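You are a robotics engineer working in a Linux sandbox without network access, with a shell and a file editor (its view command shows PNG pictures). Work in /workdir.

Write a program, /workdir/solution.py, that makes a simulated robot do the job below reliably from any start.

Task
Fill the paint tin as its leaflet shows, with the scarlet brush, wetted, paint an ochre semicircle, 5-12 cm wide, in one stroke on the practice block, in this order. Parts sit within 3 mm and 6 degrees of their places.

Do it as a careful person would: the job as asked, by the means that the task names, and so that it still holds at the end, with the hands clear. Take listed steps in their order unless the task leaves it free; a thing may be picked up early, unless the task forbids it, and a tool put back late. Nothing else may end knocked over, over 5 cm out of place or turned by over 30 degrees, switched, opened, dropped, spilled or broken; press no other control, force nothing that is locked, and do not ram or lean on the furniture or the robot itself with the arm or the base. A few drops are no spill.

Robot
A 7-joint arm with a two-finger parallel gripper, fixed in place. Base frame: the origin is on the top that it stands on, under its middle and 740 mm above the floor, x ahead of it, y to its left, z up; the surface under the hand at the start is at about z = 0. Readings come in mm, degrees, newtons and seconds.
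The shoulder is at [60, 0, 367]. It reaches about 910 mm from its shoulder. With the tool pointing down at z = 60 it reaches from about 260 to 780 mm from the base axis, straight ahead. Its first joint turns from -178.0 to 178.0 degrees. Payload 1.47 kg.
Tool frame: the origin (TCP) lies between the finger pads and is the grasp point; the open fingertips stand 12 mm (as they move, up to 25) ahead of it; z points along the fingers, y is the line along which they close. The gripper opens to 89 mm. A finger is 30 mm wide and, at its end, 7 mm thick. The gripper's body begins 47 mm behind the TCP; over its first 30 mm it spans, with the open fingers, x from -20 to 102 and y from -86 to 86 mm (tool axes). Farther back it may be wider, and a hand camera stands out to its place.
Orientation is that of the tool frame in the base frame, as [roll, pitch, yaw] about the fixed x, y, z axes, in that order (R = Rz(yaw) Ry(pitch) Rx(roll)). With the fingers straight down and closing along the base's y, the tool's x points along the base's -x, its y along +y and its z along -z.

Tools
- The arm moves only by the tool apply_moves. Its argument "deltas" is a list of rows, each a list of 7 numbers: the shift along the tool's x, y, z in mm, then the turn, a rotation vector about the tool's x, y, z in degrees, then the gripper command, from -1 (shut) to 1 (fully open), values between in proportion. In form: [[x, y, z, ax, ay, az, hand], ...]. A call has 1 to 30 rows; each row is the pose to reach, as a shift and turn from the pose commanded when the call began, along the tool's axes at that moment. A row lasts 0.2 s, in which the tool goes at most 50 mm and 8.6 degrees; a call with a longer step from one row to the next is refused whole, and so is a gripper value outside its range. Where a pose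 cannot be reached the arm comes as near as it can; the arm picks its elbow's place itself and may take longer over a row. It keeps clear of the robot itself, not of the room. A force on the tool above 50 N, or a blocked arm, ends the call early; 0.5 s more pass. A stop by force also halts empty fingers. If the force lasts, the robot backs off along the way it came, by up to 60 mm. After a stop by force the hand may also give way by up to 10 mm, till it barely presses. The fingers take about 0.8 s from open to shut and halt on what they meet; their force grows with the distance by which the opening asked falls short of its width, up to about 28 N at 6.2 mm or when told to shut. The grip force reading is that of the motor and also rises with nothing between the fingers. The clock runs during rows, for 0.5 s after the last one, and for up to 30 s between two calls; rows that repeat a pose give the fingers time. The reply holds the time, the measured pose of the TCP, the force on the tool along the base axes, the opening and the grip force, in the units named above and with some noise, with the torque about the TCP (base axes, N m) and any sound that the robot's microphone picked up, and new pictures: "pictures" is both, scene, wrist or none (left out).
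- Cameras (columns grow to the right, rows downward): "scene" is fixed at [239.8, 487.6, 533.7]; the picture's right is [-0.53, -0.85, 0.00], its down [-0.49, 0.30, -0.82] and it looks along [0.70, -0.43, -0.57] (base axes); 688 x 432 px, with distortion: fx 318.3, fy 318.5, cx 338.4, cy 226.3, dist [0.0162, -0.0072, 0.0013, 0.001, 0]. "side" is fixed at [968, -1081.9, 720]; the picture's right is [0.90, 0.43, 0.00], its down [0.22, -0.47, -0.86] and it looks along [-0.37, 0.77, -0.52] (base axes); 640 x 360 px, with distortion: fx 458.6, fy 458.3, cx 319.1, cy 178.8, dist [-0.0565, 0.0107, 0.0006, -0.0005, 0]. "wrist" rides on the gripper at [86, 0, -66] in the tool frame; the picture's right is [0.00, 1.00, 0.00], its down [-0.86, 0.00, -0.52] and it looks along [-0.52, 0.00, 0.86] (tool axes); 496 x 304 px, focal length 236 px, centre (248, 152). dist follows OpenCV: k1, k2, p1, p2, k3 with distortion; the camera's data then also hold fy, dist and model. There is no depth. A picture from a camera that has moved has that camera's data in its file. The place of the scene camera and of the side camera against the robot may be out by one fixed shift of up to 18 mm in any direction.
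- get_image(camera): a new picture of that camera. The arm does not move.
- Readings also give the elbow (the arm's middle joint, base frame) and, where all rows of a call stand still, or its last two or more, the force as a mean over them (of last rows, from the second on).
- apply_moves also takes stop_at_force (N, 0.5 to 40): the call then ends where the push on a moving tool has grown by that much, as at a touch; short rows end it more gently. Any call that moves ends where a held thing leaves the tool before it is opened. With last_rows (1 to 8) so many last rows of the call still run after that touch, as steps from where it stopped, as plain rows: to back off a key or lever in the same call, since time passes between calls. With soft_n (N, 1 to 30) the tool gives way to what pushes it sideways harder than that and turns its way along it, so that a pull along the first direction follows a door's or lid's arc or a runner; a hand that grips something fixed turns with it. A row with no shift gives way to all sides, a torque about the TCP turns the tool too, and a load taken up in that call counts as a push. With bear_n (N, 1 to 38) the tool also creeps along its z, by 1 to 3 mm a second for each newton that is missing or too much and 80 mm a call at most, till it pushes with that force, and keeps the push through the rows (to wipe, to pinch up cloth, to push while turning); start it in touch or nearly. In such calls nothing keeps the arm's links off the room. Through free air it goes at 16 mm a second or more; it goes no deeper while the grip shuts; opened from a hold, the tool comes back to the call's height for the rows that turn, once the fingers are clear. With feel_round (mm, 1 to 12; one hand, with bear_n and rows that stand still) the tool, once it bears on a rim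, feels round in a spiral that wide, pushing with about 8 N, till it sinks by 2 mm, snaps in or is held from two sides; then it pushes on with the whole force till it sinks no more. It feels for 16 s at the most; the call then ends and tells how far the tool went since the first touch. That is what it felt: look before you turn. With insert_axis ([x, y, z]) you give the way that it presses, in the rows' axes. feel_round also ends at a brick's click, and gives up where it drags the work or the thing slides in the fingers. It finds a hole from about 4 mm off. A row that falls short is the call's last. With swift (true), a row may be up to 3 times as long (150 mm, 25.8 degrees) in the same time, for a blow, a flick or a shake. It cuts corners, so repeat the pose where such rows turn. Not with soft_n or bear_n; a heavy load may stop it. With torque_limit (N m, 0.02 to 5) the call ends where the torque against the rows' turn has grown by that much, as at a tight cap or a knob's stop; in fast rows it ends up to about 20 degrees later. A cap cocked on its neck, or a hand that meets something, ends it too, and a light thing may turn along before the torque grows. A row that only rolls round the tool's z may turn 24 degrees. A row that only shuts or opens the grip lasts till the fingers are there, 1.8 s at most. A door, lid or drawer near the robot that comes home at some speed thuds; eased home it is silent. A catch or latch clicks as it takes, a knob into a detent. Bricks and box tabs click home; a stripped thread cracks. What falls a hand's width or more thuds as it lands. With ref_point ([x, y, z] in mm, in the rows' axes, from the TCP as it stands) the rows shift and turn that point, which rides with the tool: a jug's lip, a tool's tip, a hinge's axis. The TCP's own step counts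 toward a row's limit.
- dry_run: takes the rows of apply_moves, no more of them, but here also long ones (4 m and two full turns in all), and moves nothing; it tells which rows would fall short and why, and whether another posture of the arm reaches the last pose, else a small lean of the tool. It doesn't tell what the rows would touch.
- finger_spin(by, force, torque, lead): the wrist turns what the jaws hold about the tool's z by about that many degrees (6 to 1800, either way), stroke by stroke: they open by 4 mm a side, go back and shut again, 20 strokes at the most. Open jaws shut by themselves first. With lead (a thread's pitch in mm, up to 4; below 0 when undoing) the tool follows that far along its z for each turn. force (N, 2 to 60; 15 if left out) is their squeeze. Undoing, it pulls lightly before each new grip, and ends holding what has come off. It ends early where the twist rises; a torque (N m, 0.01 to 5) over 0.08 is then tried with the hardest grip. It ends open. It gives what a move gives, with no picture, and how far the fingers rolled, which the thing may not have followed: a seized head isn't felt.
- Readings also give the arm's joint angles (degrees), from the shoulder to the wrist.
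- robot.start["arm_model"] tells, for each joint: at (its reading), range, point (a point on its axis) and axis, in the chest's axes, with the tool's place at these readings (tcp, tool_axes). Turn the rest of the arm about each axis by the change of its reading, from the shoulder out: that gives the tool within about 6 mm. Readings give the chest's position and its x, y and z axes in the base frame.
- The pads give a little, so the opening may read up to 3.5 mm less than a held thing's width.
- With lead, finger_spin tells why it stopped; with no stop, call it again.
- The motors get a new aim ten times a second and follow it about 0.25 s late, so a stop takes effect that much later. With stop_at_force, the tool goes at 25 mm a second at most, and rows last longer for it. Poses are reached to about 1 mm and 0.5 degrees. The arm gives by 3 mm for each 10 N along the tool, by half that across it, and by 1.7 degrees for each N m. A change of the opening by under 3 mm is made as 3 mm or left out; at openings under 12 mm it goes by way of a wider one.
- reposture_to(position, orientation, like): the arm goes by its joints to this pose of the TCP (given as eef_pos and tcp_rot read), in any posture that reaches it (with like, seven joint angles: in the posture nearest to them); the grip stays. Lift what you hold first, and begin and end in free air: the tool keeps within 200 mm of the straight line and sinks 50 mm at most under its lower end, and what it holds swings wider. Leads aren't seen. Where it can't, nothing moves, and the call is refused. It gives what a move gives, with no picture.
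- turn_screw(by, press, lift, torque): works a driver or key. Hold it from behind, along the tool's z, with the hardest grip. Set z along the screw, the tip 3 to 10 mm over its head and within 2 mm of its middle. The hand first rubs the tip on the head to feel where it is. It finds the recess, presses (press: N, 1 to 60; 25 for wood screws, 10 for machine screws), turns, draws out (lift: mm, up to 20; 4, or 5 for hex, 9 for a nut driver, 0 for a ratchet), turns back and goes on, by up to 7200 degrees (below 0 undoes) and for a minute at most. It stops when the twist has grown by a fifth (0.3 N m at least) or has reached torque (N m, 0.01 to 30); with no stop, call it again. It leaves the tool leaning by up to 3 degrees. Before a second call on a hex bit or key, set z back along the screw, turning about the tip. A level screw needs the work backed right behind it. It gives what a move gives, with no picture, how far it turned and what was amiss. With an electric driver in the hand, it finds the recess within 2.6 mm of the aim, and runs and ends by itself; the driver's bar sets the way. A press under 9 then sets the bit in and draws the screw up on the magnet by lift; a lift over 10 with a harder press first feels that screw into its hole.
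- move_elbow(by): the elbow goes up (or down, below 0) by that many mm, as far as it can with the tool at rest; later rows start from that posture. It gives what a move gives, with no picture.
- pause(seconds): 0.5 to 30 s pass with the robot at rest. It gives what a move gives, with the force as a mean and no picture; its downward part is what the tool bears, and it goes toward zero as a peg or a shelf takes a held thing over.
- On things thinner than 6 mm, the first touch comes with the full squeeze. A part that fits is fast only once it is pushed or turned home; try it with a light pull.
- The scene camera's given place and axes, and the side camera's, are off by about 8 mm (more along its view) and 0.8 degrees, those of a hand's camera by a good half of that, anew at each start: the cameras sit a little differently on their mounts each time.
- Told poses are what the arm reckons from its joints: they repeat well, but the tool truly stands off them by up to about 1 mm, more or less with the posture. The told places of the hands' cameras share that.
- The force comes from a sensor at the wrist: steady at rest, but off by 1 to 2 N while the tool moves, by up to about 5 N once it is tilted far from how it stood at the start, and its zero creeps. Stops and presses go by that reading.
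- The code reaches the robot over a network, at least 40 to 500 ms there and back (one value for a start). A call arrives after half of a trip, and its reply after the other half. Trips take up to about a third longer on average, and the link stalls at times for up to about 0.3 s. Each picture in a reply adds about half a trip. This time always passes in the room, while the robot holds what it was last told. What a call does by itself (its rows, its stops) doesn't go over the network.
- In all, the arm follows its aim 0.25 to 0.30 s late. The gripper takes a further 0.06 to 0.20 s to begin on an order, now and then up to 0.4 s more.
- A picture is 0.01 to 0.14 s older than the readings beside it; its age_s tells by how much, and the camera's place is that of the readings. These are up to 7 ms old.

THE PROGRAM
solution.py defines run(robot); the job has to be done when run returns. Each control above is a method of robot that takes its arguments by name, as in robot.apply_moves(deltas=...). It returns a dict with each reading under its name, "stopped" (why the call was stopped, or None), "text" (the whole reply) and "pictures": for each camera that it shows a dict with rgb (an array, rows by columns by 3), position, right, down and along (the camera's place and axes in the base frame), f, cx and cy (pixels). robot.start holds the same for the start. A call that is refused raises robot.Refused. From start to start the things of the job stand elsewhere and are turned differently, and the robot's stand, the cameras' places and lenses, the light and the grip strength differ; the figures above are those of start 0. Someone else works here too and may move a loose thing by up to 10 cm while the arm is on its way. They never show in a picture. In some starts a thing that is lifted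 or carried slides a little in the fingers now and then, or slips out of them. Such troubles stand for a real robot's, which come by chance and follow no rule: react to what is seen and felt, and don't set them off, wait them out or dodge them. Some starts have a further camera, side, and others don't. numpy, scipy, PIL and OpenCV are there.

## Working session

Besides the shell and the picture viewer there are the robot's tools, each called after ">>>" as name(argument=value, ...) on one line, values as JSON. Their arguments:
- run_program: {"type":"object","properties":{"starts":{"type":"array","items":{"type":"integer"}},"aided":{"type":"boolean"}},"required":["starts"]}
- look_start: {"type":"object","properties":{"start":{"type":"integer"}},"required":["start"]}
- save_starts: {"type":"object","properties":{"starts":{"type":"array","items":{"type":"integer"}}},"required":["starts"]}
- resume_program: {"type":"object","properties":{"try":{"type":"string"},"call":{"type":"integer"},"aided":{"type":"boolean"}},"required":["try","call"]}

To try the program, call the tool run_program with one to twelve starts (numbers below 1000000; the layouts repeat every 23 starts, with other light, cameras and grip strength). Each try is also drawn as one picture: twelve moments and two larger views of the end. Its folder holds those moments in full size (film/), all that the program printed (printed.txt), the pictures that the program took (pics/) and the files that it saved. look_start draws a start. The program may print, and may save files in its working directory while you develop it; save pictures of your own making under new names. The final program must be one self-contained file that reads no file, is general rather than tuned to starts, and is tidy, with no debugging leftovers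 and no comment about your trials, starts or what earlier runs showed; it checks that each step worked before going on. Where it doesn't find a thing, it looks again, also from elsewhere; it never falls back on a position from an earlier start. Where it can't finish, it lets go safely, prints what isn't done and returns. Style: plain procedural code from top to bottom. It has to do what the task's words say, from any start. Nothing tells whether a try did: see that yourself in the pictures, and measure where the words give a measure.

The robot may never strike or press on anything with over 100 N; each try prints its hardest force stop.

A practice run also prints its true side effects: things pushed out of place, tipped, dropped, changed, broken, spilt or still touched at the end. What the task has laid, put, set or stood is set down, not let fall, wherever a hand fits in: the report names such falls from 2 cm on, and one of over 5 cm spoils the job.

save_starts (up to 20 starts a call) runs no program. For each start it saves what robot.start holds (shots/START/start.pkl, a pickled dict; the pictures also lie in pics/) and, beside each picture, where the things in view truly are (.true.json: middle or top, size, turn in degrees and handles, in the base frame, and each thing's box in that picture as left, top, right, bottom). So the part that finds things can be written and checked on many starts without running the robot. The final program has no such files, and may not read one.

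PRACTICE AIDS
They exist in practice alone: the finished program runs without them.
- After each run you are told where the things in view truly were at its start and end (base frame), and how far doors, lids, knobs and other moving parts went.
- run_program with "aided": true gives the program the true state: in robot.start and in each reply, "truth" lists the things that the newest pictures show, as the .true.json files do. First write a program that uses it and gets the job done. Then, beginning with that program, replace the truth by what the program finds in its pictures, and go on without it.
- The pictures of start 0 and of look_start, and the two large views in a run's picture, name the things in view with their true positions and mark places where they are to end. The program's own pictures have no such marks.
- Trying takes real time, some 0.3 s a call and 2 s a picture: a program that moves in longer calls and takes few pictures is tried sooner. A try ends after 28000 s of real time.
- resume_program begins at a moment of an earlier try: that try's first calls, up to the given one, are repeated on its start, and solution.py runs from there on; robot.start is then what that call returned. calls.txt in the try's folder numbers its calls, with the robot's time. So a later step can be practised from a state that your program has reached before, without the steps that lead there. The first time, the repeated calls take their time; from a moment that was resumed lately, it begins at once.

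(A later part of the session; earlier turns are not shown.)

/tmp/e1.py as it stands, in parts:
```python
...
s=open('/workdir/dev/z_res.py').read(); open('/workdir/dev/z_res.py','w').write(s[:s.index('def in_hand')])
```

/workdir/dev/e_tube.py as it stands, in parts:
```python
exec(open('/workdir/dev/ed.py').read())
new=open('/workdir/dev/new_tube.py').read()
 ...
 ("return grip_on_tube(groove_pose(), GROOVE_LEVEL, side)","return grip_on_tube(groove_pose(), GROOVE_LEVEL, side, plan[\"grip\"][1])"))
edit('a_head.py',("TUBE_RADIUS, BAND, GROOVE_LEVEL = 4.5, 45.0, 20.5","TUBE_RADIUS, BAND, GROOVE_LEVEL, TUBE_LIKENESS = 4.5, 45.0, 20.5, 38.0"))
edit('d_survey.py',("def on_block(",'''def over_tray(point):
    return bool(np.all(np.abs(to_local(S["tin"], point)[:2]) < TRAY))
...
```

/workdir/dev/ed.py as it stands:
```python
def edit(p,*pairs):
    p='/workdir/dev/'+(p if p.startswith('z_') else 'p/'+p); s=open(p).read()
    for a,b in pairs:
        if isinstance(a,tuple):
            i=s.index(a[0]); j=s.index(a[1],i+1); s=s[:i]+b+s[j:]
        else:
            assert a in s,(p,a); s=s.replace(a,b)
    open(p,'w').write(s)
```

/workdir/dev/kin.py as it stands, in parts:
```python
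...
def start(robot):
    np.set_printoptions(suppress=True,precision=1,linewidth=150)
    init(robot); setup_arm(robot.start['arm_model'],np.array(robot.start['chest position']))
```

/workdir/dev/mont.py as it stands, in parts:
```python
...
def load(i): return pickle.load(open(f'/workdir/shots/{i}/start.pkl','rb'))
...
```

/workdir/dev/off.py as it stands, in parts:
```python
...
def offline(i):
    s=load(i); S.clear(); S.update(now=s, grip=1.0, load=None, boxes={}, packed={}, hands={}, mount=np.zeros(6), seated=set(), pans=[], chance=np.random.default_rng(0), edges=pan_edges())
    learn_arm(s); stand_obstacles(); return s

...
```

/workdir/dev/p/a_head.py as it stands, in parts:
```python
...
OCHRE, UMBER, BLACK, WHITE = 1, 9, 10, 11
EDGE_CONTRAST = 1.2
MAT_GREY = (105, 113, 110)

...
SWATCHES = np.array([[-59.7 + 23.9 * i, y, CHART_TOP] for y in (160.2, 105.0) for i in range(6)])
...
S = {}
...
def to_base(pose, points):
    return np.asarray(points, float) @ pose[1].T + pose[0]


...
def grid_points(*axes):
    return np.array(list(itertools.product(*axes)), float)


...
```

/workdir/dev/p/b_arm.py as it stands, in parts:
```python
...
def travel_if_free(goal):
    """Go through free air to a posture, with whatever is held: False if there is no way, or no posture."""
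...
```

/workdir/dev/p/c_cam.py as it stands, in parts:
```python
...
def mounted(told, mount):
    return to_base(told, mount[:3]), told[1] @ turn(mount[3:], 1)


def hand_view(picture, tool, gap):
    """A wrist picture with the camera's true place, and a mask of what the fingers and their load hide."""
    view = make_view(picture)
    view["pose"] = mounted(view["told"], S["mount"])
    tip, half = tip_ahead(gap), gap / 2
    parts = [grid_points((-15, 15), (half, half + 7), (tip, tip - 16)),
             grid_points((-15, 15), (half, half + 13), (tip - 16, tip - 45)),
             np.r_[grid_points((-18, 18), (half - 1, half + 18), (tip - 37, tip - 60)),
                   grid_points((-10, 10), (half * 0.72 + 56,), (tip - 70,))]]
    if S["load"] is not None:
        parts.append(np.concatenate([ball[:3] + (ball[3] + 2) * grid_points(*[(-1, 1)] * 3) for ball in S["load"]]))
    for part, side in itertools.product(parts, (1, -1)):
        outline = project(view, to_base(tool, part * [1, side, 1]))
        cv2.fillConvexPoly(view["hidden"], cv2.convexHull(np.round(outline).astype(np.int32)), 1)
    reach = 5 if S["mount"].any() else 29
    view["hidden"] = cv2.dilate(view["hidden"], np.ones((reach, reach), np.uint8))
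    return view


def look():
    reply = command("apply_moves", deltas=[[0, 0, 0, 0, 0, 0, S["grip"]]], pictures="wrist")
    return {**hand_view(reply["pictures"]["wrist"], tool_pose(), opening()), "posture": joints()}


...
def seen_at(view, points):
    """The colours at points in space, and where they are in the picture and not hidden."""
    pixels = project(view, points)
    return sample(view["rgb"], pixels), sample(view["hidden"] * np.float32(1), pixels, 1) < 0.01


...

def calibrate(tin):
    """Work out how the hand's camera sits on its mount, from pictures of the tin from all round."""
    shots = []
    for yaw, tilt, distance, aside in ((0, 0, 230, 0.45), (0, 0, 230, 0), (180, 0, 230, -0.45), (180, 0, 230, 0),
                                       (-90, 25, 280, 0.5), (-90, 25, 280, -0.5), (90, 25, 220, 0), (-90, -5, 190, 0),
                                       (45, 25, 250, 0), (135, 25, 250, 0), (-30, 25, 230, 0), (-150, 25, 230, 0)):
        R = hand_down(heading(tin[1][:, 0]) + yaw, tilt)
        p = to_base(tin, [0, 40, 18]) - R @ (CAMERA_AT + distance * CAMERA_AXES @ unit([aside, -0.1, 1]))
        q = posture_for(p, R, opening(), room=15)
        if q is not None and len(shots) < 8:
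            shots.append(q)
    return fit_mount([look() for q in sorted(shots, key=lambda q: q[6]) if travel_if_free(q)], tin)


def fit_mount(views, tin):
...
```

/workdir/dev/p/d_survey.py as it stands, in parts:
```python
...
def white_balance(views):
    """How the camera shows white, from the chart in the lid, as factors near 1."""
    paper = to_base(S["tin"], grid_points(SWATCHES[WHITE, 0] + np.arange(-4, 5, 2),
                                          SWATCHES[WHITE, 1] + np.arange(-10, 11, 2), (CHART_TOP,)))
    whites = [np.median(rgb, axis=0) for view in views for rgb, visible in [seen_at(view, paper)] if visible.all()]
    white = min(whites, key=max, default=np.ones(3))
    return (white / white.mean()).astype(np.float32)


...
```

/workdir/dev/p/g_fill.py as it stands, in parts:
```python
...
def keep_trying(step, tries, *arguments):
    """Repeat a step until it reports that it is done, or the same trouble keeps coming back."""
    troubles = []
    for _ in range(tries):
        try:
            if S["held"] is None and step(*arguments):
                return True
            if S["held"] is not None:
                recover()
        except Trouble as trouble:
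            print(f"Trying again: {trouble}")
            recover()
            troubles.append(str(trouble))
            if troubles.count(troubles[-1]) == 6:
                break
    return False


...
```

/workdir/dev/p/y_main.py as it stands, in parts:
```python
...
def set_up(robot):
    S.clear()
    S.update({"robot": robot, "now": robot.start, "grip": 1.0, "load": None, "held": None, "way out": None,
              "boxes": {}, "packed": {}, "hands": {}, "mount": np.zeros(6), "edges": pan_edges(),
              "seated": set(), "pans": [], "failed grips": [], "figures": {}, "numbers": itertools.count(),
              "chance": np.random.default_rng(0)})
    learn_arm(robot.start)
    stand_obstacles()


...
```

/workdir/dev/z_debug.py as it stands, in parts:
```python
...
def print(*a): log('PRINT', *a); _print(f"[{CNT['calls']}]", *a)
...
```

>>> save_starts(starts=[163,400,401,402,403,404,405,406,407,408,409,410,411,412,413,414,415,416,417,418])

```text
shots/163: start.pkl, pics/000_scene.true.json, pics/000_wrist.true.json, pics/000_side.true.json
shots/400: start.pkl, pics/000_scene.true.json, pics/000_wrist.true.json, pics/000_side.true.json
shots/401: start.pkl, pics/000_scene.true.json, pics/000_wrist.true.json, pics/000_side.true.json
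shots/402: start.pkl, pics/000_scene.true.json, pics/000_wrist.true.json, pics/000_side.true.json
shots/403: start.pkl, pics/000_scene.true.json, pics/000_wrist.true.json, pics/000_side.true.json
shots/404: start.pkl, pics/000_scene.true.json, pics/000_wrist.true.json, pics/000_side.true.json
shots/405: start.pkl, pics/000_scene.true.json, pics/000_wrist.true.json, pics/000_side.true.json
shots/406: start.pkl, pics/000_scene.true.json, pics/000_wrist.true.json, pics/000_side.true.json
shots/407: start.pkl, pics/000_scene.true.json, pics/000_wrist.true.json, pics/000_side.true.json
shots/408: start.pkl, pics/000_scene.true.json, pics/000_wrist.true.json, pics/000_side.true.json
shots/409: start.pkl, pics/000_scene.true.json, pics/000_wrist.true.json, pics/000_side.true.json
shots/410: start.pkl, pics/000_scene.true.json, pics/000_wrist.true.json, pics/000_side.true.json
shots/411: start.pkl, pics/000_scene.true.json, pics/000_wrist.true.json, pics/000_side.true.json
shots/412: start.pkl, pics/000_scene.true.json, pics/000_wrist.true.json, pics/000_side.true.json
shots/413: start.pkl, pics/000_scene.true.json, pics/000_wrist.true.json, pics/000_side.true.json
shots/414: start.pkl, pics/000_scene.true.json, pics/000_wrist.true.json, pics/000_side.true.json
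shots/415: start.pkl, pics/000_scene.true.json, pics/000_wrist.true.json, pics/000_side.true.json
shots/416: start.pkl, pics/000_scene.true.json, pics/000_wrist.true.json, pics/000_side.true.json
shots/417: start.pkl, pics/000_scene.true.json, pics/000_wrist.true.json, pics/000_side.true.json
shots/418: start.pkl, pics/000_scene.true.json, pics/000_wrist.true.json, pics/000_side.true.json
```

```bash
cd /workdir && du -sh shots runs && df -h . | tail -1 && cat dev/mont.py | head -12
```

```text
307M	shots
1.8G	runs
/dev/vda        252G  3.7G   78G   5% /
import pickle,cv2,numpy as np,sys
def load(i): return pickle.load(open(f'/workdir/shots/{i}/start.pkl','rb'))
if __name__=='__main__':
    for name,rng in (('a',range(0,6)),('b',range(6,12)),('c',range(12,18)),('d',range(18,23))):
        ims=[]
        for i in rng:
            s=load(i); im=s['pictures']['scene']['rgb'][:,:,::-1].copy()
            im=cv2.resize(im,(688,432))
            cv2.putText(im,str(i),(5,25),0,0.8,(0,0,255),2); ims.append(im)
        while len(ims)<6: ims.append(np.zeros_like(ims[0]))
        cv2.imwrite(f'v/scene_{name}.png',np.vstack([np.hstack(ims[k:k+2]) for k in (0,2,4)]))
    for i in range(23):
```

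>>> save_starts(starts=[419,420,421,422,423,424,425,426,427,428,429,430,431,432,433,434,435,436,437,438])

```text
shots/419: start.pkl, pics/000_scene.true.json, pics/000_wrist.true.json, pics/000_side.true.json
shots/420: start.pkl, pics/000_scene.true.json, pics/000_wrist.true.json, pics/000_side.true.json
shots/421: start.pkl, pics/000_scene.true.json, pics/000_wrist.true.json, pics/000_side.true.json
shots/422: start.pkl, pics/000_scene.true.json, pics/000_wrist.true.json, pics/000_side.true.json
shots/423: start.pkl, pics/000_scene.true.json, pics/000_wrist.true.json, pics/000_side.true.json
shots/424: start.pkl, pics/000_scene.true.json, pics/000_wrist.true.json, pics/000_side.true.json
shots/425: start.pkl, pics/000_scene.true.json, pics/000_wrist.true.json, pics/000_side.true.json
shots/426: start.pkl, pics/000_scene.true.json, pics/000_wrist.true.json, pics/000_side.true.json
shots/427: start.pkl, pics/000_scene.true.json, pics/000_wrist.true.json, pics/000_side.true.json
shots/428: start.pkl, pics/000_scene.true.json, pics/000_wrist.true.json, pics/000_side.true.json
shots/429: start.pkl, pics/000_scene.true.json, pics/000_wrist.true.json, pics/000_side.true.json
shots/430: start.pkl, pics/000_scene.true.json, pics/000_wrist.true.json, pics/000_side.true.json
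shots/431: start.pkl, pics/000_scene.true.json, pics/000_wrist.true.json, pics/000_side.true.json
shots/432: start.pkl, pics/000_scene.true.json, pics/000_wrist.true.json, pics/000_side.true.json
shots/433: start.pkl, pics/000_scene.true.json, pics/000_wrist.true.json, pics/000_side.true.json
shots/434: start.pkl, pics/000_scene.true.json, pics/000_wrist.true.json, pics/000_side.true.json
shots/435: start.pkl, pics/000_scene.true.json, pics/000_wrist.true.json, pics/000_side.true.json
shots/436: start.pkl, pics/000_scene.true.json, pics/000_wrist.true.json, pics/000_side.true.json
shots/437: start.pkl, pics/000_scene.true.json, pics/000_wrist.true.json, pics/000_side.true.json
shots/438: start.pkl, pics/000_scene.true.json, pics/000_wrist.true.json, pics/000_side.true.json
```

>>> save_starts(starts=[439,440,441,442,443,444,445,446,447,448,449,450,451,452,453,454,455,456,457,458])

```text
shots/439: start.pkl, pics/000_scene.true.json, pics/000_wrist.true.json, pics/000_side.true.json
shots/440: start.pkl, pics/000_scene.true.json, pics/000_wrist.true.json, pics/000_side.true.json
shots/441: start.pkl, pics/000_scene.true.json, pics/000_wrist.true.json, pics/000_side.true.json
shots/442: start.pkl, pics/000_scene.true.json, pics/000_wrist.true.json, pics/000_side.true.json
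shots/443: start.pkl, pics/000_scene.true.json, pics/000_wrist.true.json, pics/000_side.true.json
shots/444: start.pkl, pics/000_scene.true.json, pics/000_wrist.true.json, pics/000_side.true.json
shots/445: start.pkl, pics/000_scene.true.json, pics/000_wrist.true.json, pics/000_side.true.json
shots/446: start.pkl, pics/000_scene.true.json, pics/000_wrist.true.json, pics/000_side.true.json
shots/447: start.pkl, pics/000_scene.true.json, pics/000_wrist.true.json, pics/000_side.true.json
shots/448: start.pkl, pics/000_scene.true.json, pics/000_wrist.true.json, pics/000_side.true.json
shots/449: start.pkl, pics/000_scene.true.json, pics/000_wrist.true.json, pics/000_side.true.json
shots/450: start.pkl, pics/000_scene.true.json, pics/000_wrist.true.json, pics/000_side.true.json
shots/451: start.pkl, pics/000_scene.true.json, pics/000_wrist.true.json, pics/000_side.true.json
shots/452: start.pkl, pics/000_scene.true.json, pics/000_wrist.true.json, pics/000_side.true.json
shots/453: start.pkl, pics/000_scene.true.json, pics/000_wrist.true.json, pics/000_side.true.json
shots/454: start.pkl, pics/000_scene.true.json, pics/000_wrist.true.json, pics/000_side.true.json
shots/455: start.pkl, pics/000_scene.true.json, pics/000_wrist.true.json, pics/000_side.true.json
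shots/456: start.pkl, pics/000_scene.true.json, pics/000_wrist.true.json, pics/000_side.true.json
shots/457: start.pkl, pics/000_scene.true.json, pics/000_wrist.true.json, pics/000_side.true.json
shots/458: start.pkl, pics/000_scene.true.json, pics/000_wrist.true.json, pics/000_side.true.json
```

>>> save_starts(starts=[459,460,461,462,463,464,465,466,467,468,469,470,471,472,473,474,475,476,477,478])

```text
shots/459: start.pkl, pics/000_scene.true.json, pics/000_wrist.true.json, pics/000_side.true.json
shots/460: start.pkl, pics/000_scene.true.json, pics/000_wrist.true.json, pics/000_side.true.json
shots/461: start.pkl, pics/000_scene.true.json, pics/000_wrist.true.json, pics/000_side.true.json
shots/462: start.pkl, pics/000_scene.true.json, pics/000_wrist.true.json, pics/000_side.true.json
shots/463: start.pkl, pics/000_scene.true.json, pics/000_wrist.true.json, pics/000_side.true.json
shots/464: start.pkl, pics/000_scene.true.json, pics/000_wrist.true.json, pics/000_side.true.json
shots/465: start.pkl, pics/000_scene.true.json, pics/000_wrist.true.json, pics/000_side.true.json
shots/466: start.pkl, pics/000_scene.true.json, pics/000_wrist.true.json, pics/000_side.true.json
shots/467: start.pkl, pics/000_scene.true.json, pics/000_wrist.true.json, pics/000_side.true.json
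shots/468: start.pkl, pics/000_scene.true.json, pics/000_wrist.true.json, pics/000_side.true.json
shots/469: start.pkl, pics/000_scene.true.json, pics/000_wrist.true.json, pics/000_side.true.json
shots/470: start.pkl, pics/000_scene.true.json, pics/000_wrist.true.json, pics/000_side.true.json
shots/471: start.pkl, pics/000_scene.true.json, pics/000_wrist.true.json, pics/000_side.true.json
shots/472: start.pkl, pics/000_scene.true.json, pics/000_wrist.true.json, pics/000_side.true.json
shots/473: start.pkl, pics/000_scene.true.json, pics/000_wrist.true.json, pics/000_side.true.json
shots/474: start.pkl, pics/000_scene.true.json, pics/000_wrist.true.json, pics/000_side.true.json
shots/475: start.pkl, pics/000_scene.true.json, pics/000_wrist.true.json, pics/000_side.true.json
shots/476: start.pkl, pics/000_scene.true.json, pics/000_wrist.true.json, pics/000_side.true.json
shots/477: start.pkl, pics/000_scene.true.json, pics/000_wrist.true.json, pics/000_side.true.json
shots/478: start.pkl, pics/000_scene.true.json, pics/000_wrist.true.json, pics/000_side.true.json
```

>>> save_starts(starts=[479,480,481,482,483,484,485,486,487,488,489,490,491,492,493,494,495,496,497,498])

```text
shots/479: start.pkl, pics/000_scene.true.json, pics/000_wrist.true.json, pics/000_side.true.json
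shots/480: start.pkl, pics/000_scene.true.json, pics/000_wrist.true.json, pics/000_side.true.json
shots/481: start.pkl, pics/000_scene.true.json, pics/000_wrist.true.json, pics/000_side.true.json
shots/482: start.pkl, pics/000_scene.true.json, pics/000_wrist.true.json, pics/000_side.true.json
shots/483: start.pkl, pics/000_scene.true.json, pics/000_wrist.true.json, pics/000_side.true.json
shots/484: start.pkl, pics/000_scene.true.json, pics/000_wrist.true.json, pics/000_side.true.json
shots/485: start.pkl, pics/000_scene.true.json, pics/000_wrist.true.json, pics/000_side.true.json
shots/486: start.pkl, pics/000_scene.true.json, pics/000_wrist.true.json, pics/000_side.true.json
shots/487: start.pkl, pics/000_scene.true.json, pics/000_wrist.true.json, pics/000_side.true.json
shots/488: start.pkl, pics/000_scene.true.json, pics/000_wrist.true.json, pics/000_side.true.json
shots/489: start.pkl, pics/000_scene.true.json, pics/000_wrist.true.json, pics/000_side.true.json
shots/490: start.pkl, pics/000_scene.true.json, pics/000_wrist.true.json, pics/000_side.true.json
shots/491: start.pkl, pics/000_scene.true.json, pics/000_wrist.true.json, pics/000_side.true.json
shots/492: start.pkl, pics/000_scene.true.json, pics/000_wrist.true.json, pics/000_side.true.json
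shots/493: start.pkl, pics/000_scene.true.json, pics/000_wrist.true.json, pics/000_side.true.json
shots/494: start.pkl, pics/000_scene.true.json, pics/000_wrist.true.json, pics/000_side.true.json
shots/495: start.pkl, pics/000_scene.true.json, pics/000_wrist.true.json, pics/000_side.true.json
shots/496: start.pkl, pics/000_scene.true.json, pics/000_wrist.true.json, pics/000_side.true.json
shots/497: start.pkl, pics/000_scene.true.json, pics/000_wrist.true.json, pics/000_side.true.json
shots/498: start.pkl, pics/000_scene.true.json, pics/000_wrist.true.json, pics/000_side.true.json
```

```bash
cd /workdir; cat > dev/t101.py <<'EOF'
import pickle,glob,cv2,numpy as np,os
rows=[]; ims={}
for d in glob.glob('shots/*'):
    i=int(d.split('/')[1]); s=pickle.load(open(d+'/start.pkl','rb')); im=s['pictures']['wrist']['rgb']; ims[i]=im
    g=im.astype('f4').mean(axis=2); top=g[:200]
    noise=np.median(np.abs(g-cv2.blur(g,(3,3))))
    gr=lambda s_:np.percentile(np.hypot(*np.gradient(cv2.GaussianBlur(g,(0,0),s_))),99.9)
    m=im[:200].reshape(-1,3).mean(axis=0)
    rows.append((i,np.median(top),np.percentile(g,99),(im.max(axis=2)>253).mean(),noise/np.median(top)*100,gr(0.5)/gr(2.5),m[0]/m[2],m[1]/np.sqrt(m[0]*m[2])))
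A=np.array(rows); print(len(A))
pick=[]
for k,name in enumerate(['median','p99','clipped','noise%','sharp','r/b','green'],1):
    o=np.argsort(A[:,k]); f=lambda idx:' '.join('%d:%.3g'%(A[j,0],A[j,k]) for j in idx)
    print(name,'mid %.3g'%np.median(A[:,k]),'| low',f(o[:7]),'| high',f(o[-5:]))
    if name=='p99': pick+=list(A[o[:5],0])
    if name in('clipped','noise%'): pick+=list(A[o[-3:],0])
    if name=='sharp': pick+=list(A[o[:3],0])
    if name in('r/b',): pick+=list(A[o[[0,1,-1,-2]],0])
    if name in('green',): pick+=list(A[o[[0,-1]],0])
T=[]
for i in pick:
    im=cv2.resize(ims[int(i)][:,:,::-1],(330,202),interpolation=cv2.INTER_AREA); cv2.putText(im,str(int(i)),(3,16),0,.6,(0,0,255),2); T.append(im)
cv2.imwrite('v/c.png',np.vstack([np.hstack(T[k:k+5]) for k in range(0,20,5)]))
EOF
python3 dev/t101.py
```

```text
184
median mid 174 | low 163:77.3 463:121 452:124 456:124 200:125 476:126 483:129 | high 491:219 316:224 416:225 20:226 369:235
p99 mid 250 | low 163:110 300:195 452:203 468:212 476:215 480:218 457:222 | high 477:255 86:255 428:255 214:255 1:255
clipped mid 0.0463 | low 472:0 219:0 413:0 439:0 9:0 300:0 457:0 | high 479:0.382 211:0.395 20:0.417 416:0.44 441:0.477
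noise% mid 0.532 | low 441:0.224 207:0.247 211:0.276 464:0.276 20:0.279 495:0.279 435:0.292 | high 218:1.07 204:1.15 385:1.2 483:1.29 452:1.32
sharp mid 3.29 | low 211:2.35 21:2.36 417:2.36 201:2.37 472:2.38 495:2.4 3:2.42 | high 466:4.42 216:4.42 357:4.44 402:4.48 218:4.83
r/b mid 1.25 | low 429:0.985 475:1 463:1.02 486:1.04 421:1.04 465:1.04 218:1.05 | high 431:1.48 209:1.5 7:1.52 14:1.64 466:1.69
green mid 1.05 | low 293:1.01 216:1.02 288:1.02 407:1.02 402:1.02 218:1.02 299:1.02 | high 19:1.09 224:1.09 209:1.09 412:1.09 441:1.1
```

View /workdir/v/c.png

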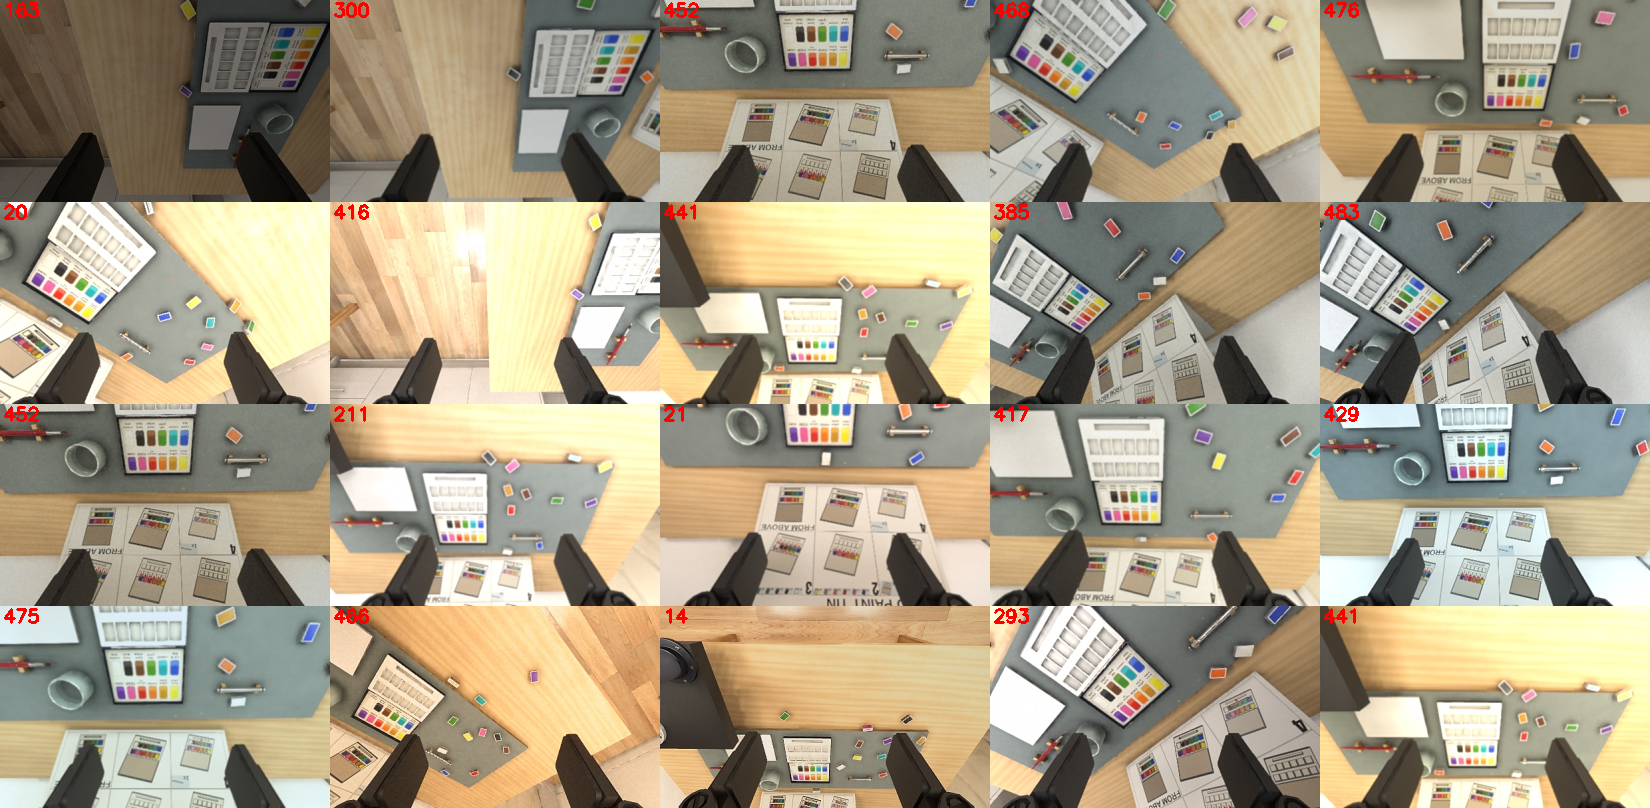

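```bash
cd /workdir && python3 - <<'EOF'
exec(open('/workdir/dev/ed.py').read())
edit('c_cam.py',('''    view["pose"] = mounted(view["told"], S["mount"])
    tip''','''    view["pose"], view["rgb"] = mounted(view["told"], S["mount"]), np.minimum(view["rgb"] * S["gain"], 255)
    tip'''),
('''def calibrate(tin):
    """Work out how the hand's camera sits on its mount, from pictures of the tin from all round."""''','''def chart_whites(views, tin):
    """The colour of the white patch on the lid's chart, in each picture that shows it."""
    patch = to_base(tin, SWATCHES[WHITE] + grid_points(np.arange(-4, 5, 2), np.arange(-10, 11, 2), (0,)))
    return [np.median(rgb, axis=0) for view in views for rgb, visible in [seen_at(view, patch)] if visible.all()]


def calibrate(tin):
    """From pictures of the tin from all round: how the hand's camera sits on its mount, and how dark it shows."""'''),
('''    return fit_mount([look() for q in sorted(shots, key=lambda q: q[6]) if travel_if_free(q)], tin)
''','''    views = [look() for q in sorted(shots, key=lambda q: q[6]) if travel_if_free(q)]
    tin = fit_mount(views, tin)
    S["gain"] *= max(1.0, LEAST_WHITE / float(np.median(chart_whites(views, tin) or LEAST_WHITE)))
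    return tin
'''))
edit('d_survey.py',(('''    paper = to_base(S["tin"], grid_points(SWATCHES[WHITE, 0]''','''    return (white / white.mean())'''),'''    white = min(chart_whites(views, S["tin"]), key=max, default=np.ones(3))
'''))
edit('a_head.py',('EDGE_CONTRAST = 1.2\n','EDGE_CONTRAST, LEAST_WHITE = 1.2, 195.0\n'))
edit('y_main.py',('''"mount": np.zeros(6), "edges"''','''"mount": np.zeros(6), "gain": 1.0, "edges"'''))
EOF
sed -i 's/mount=np.zeros(6), seated/mount=np.zeros(6), gain=1.0, seated/' dev/off.py
cat > dev/t102.py <<'EOF'
import cv2,glob,numpy as np,sys
d,a,b=sys.argv[1],int(sys.argv[2]),int(sys.argv[3])
fs=sorted(glob.glob(f'runs/{d}/pics/*_wrist.png'),key=lambda f:int(f.split('/')[-1].split('_')[0]))[a:b]
ims=[]
for f in fs:
    im=cv2.imread(f)[60:250,140:356].copy(); cv2.putText(im,f.split('/')[-1].split('_')[0],(2,14),0,.5,(0,0,255),1); ims.append(cv2.resize(im,None,fx=.75,fy=.75,interpolation=cv2.INTER_AREA))
while len(ims)%12: ims.append(ims[0]*0)
cv2.imwrite('v/c.png',np.vstack([np.hstack(ims[k:k+12]) for k in range(0,len(ims),12)]))
EOF
python3 dev/t102.py 091_start160 48 156
```

```text
(no output)
```

View /workdir/v/c.png

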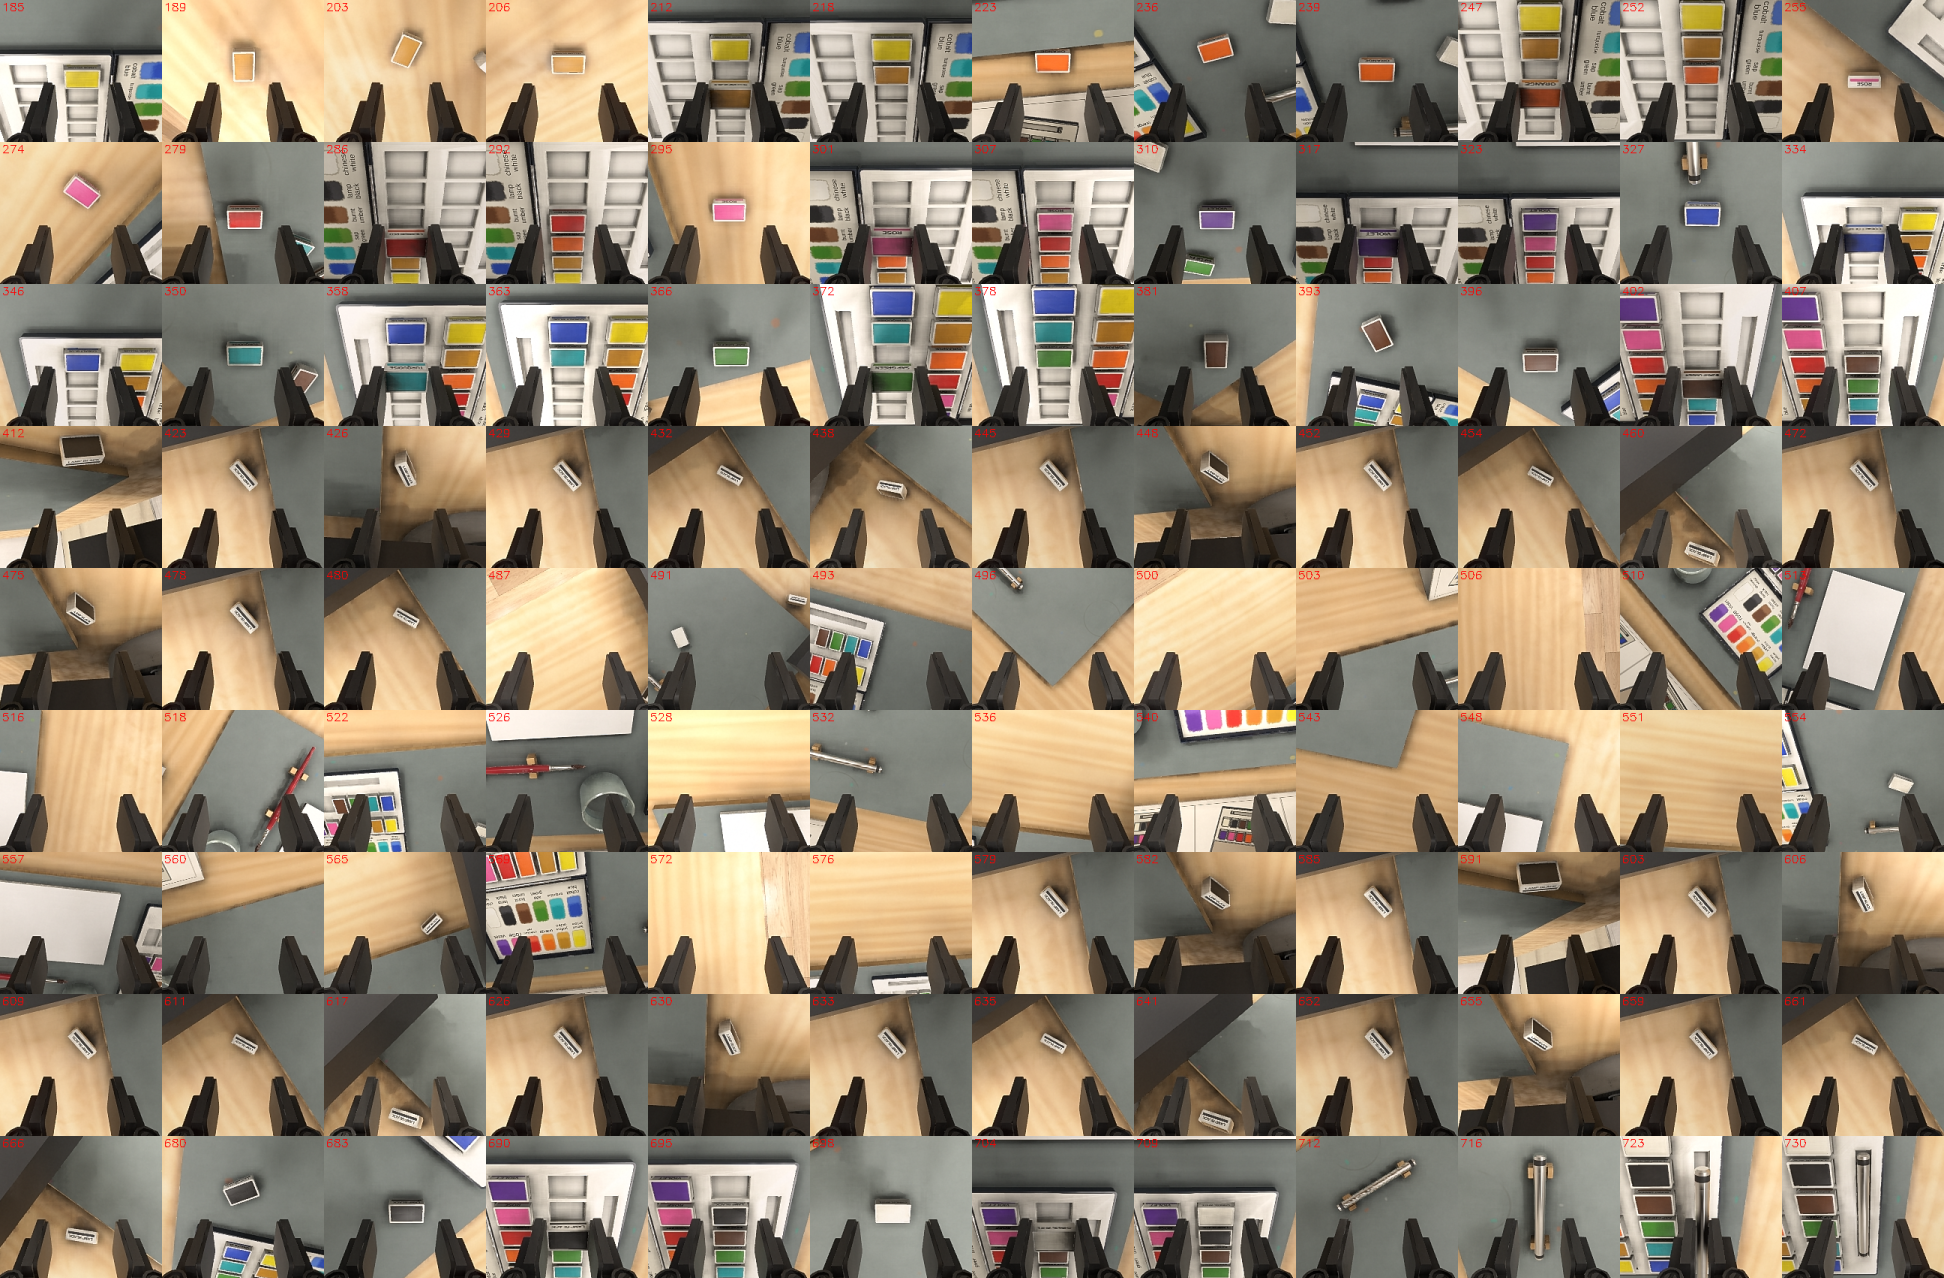

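```bash
cd /workdir && for n in 22 45 68 91 114 137 160 206; do for f in runs/0[4-9]*_start$n/printed.txt; do [ -f $f ] && echo "$f: $(grep -c 'did not shut' $f) missed, $(grep -c 'met something' $f) met, $(grep -c 'no way' $f) noway, $(tail -1 $f | cut -c1-40)"; done; done; echo; for f in runs/0{7[6-9],8[0-6],91}_start*/printed.txt; do n=$(echo $f | sed 's/.*start//; s/\/.*//'); k=$(grep -c 'did not shut\|met something\|no way\|did not go\|not found\|tip did not' $f); [ $k -gt 0 ] && echo "layout $((n%23)) start $n: $(grep 'did not shut\|met something\|no way\|did not go\|not found\|tip did not' $f | sed 's/Trying again: //' | cut -c1-26 | sort | uniq -c | tr -s ' ' | tr '\n' ';')"; done | sort -k2 -n; python3 dev/t102.py 091_start162 50 206
```

```text
runs/065_start68/printed.txt: 0 missed, 0 met, 0 noway, The tin is filled and the semicircle is 
runs/068_start91/printed.txt: 0 missed, 0 met, 0 noway, The tin is filled and the semicircle is 
runs/077_start114/printed.txt: 1 missed, 2 met, 1 noway, The tin is filled and the semicircle is 
runs/085_start137/printed.txt: 1 missed, 0 met, 0 noway, The tin is filled and the semicircle is 
runs/090_start137/printed.txt: 0 missed, 0 met, 0 noway, forced detours, none found: [47, 0]
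runs/091_start160/printed.txt: 5 missed, 1 met, 1 noway, The tin is filled and the semicircle is 
runs/073_start206/printed.txt: 0 missed, 0 met, 0 noway, looks 1 calib 8 [492. 226.  -3.] [ 4.908

layout 0 start 138:  1 it did not go into its pla;
layout 0 start 161:  2 no way to grip the pan;
layout 1 start 116:  1 the fingers met something ;
layout 1 start 139:  1 the fingers did not shut o; 2 the fingers met something ;
layout 1 start 162:  4 it did not go into its pla; 3 the fingers did not shut o;
layout 2 start 117:  2 it did not go into its pla;
layout 2 start 140:  1 the fingers met something ;
layout 4 start 165:  1 the tip did not meet the p;
layout 5 start 120:  1 the fingers met something ;
layout 8 start 146:  1 it did not go into its pla;
layout 9 start 124:  1 REFUSED 744 reposture_to w;
layout 9 start 124:  6 the tip did not meet the p;
layout 13 start 151:  2 a pan was not found;
layout 15 start 130:  1 the fingers did not shut o;
layout 17 start 155:  1 the fingers did not shut o;
layout 20 start 135:  1 it did not go into its pla;
layout 21 start 113:  1 the tip did not meet the p;
layout 22 start 114:  1 it did not go into its pla; 1 no way to grip the pan; 1 the fingers did not shut o; 2 the fingers met something ;
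layout 22 start 137:  1 the fingers did not shut o;
layout 22 start 160:  1 no way to grip the pan; 5 the fingers did not shut o; 1 the fingers met something ;
```

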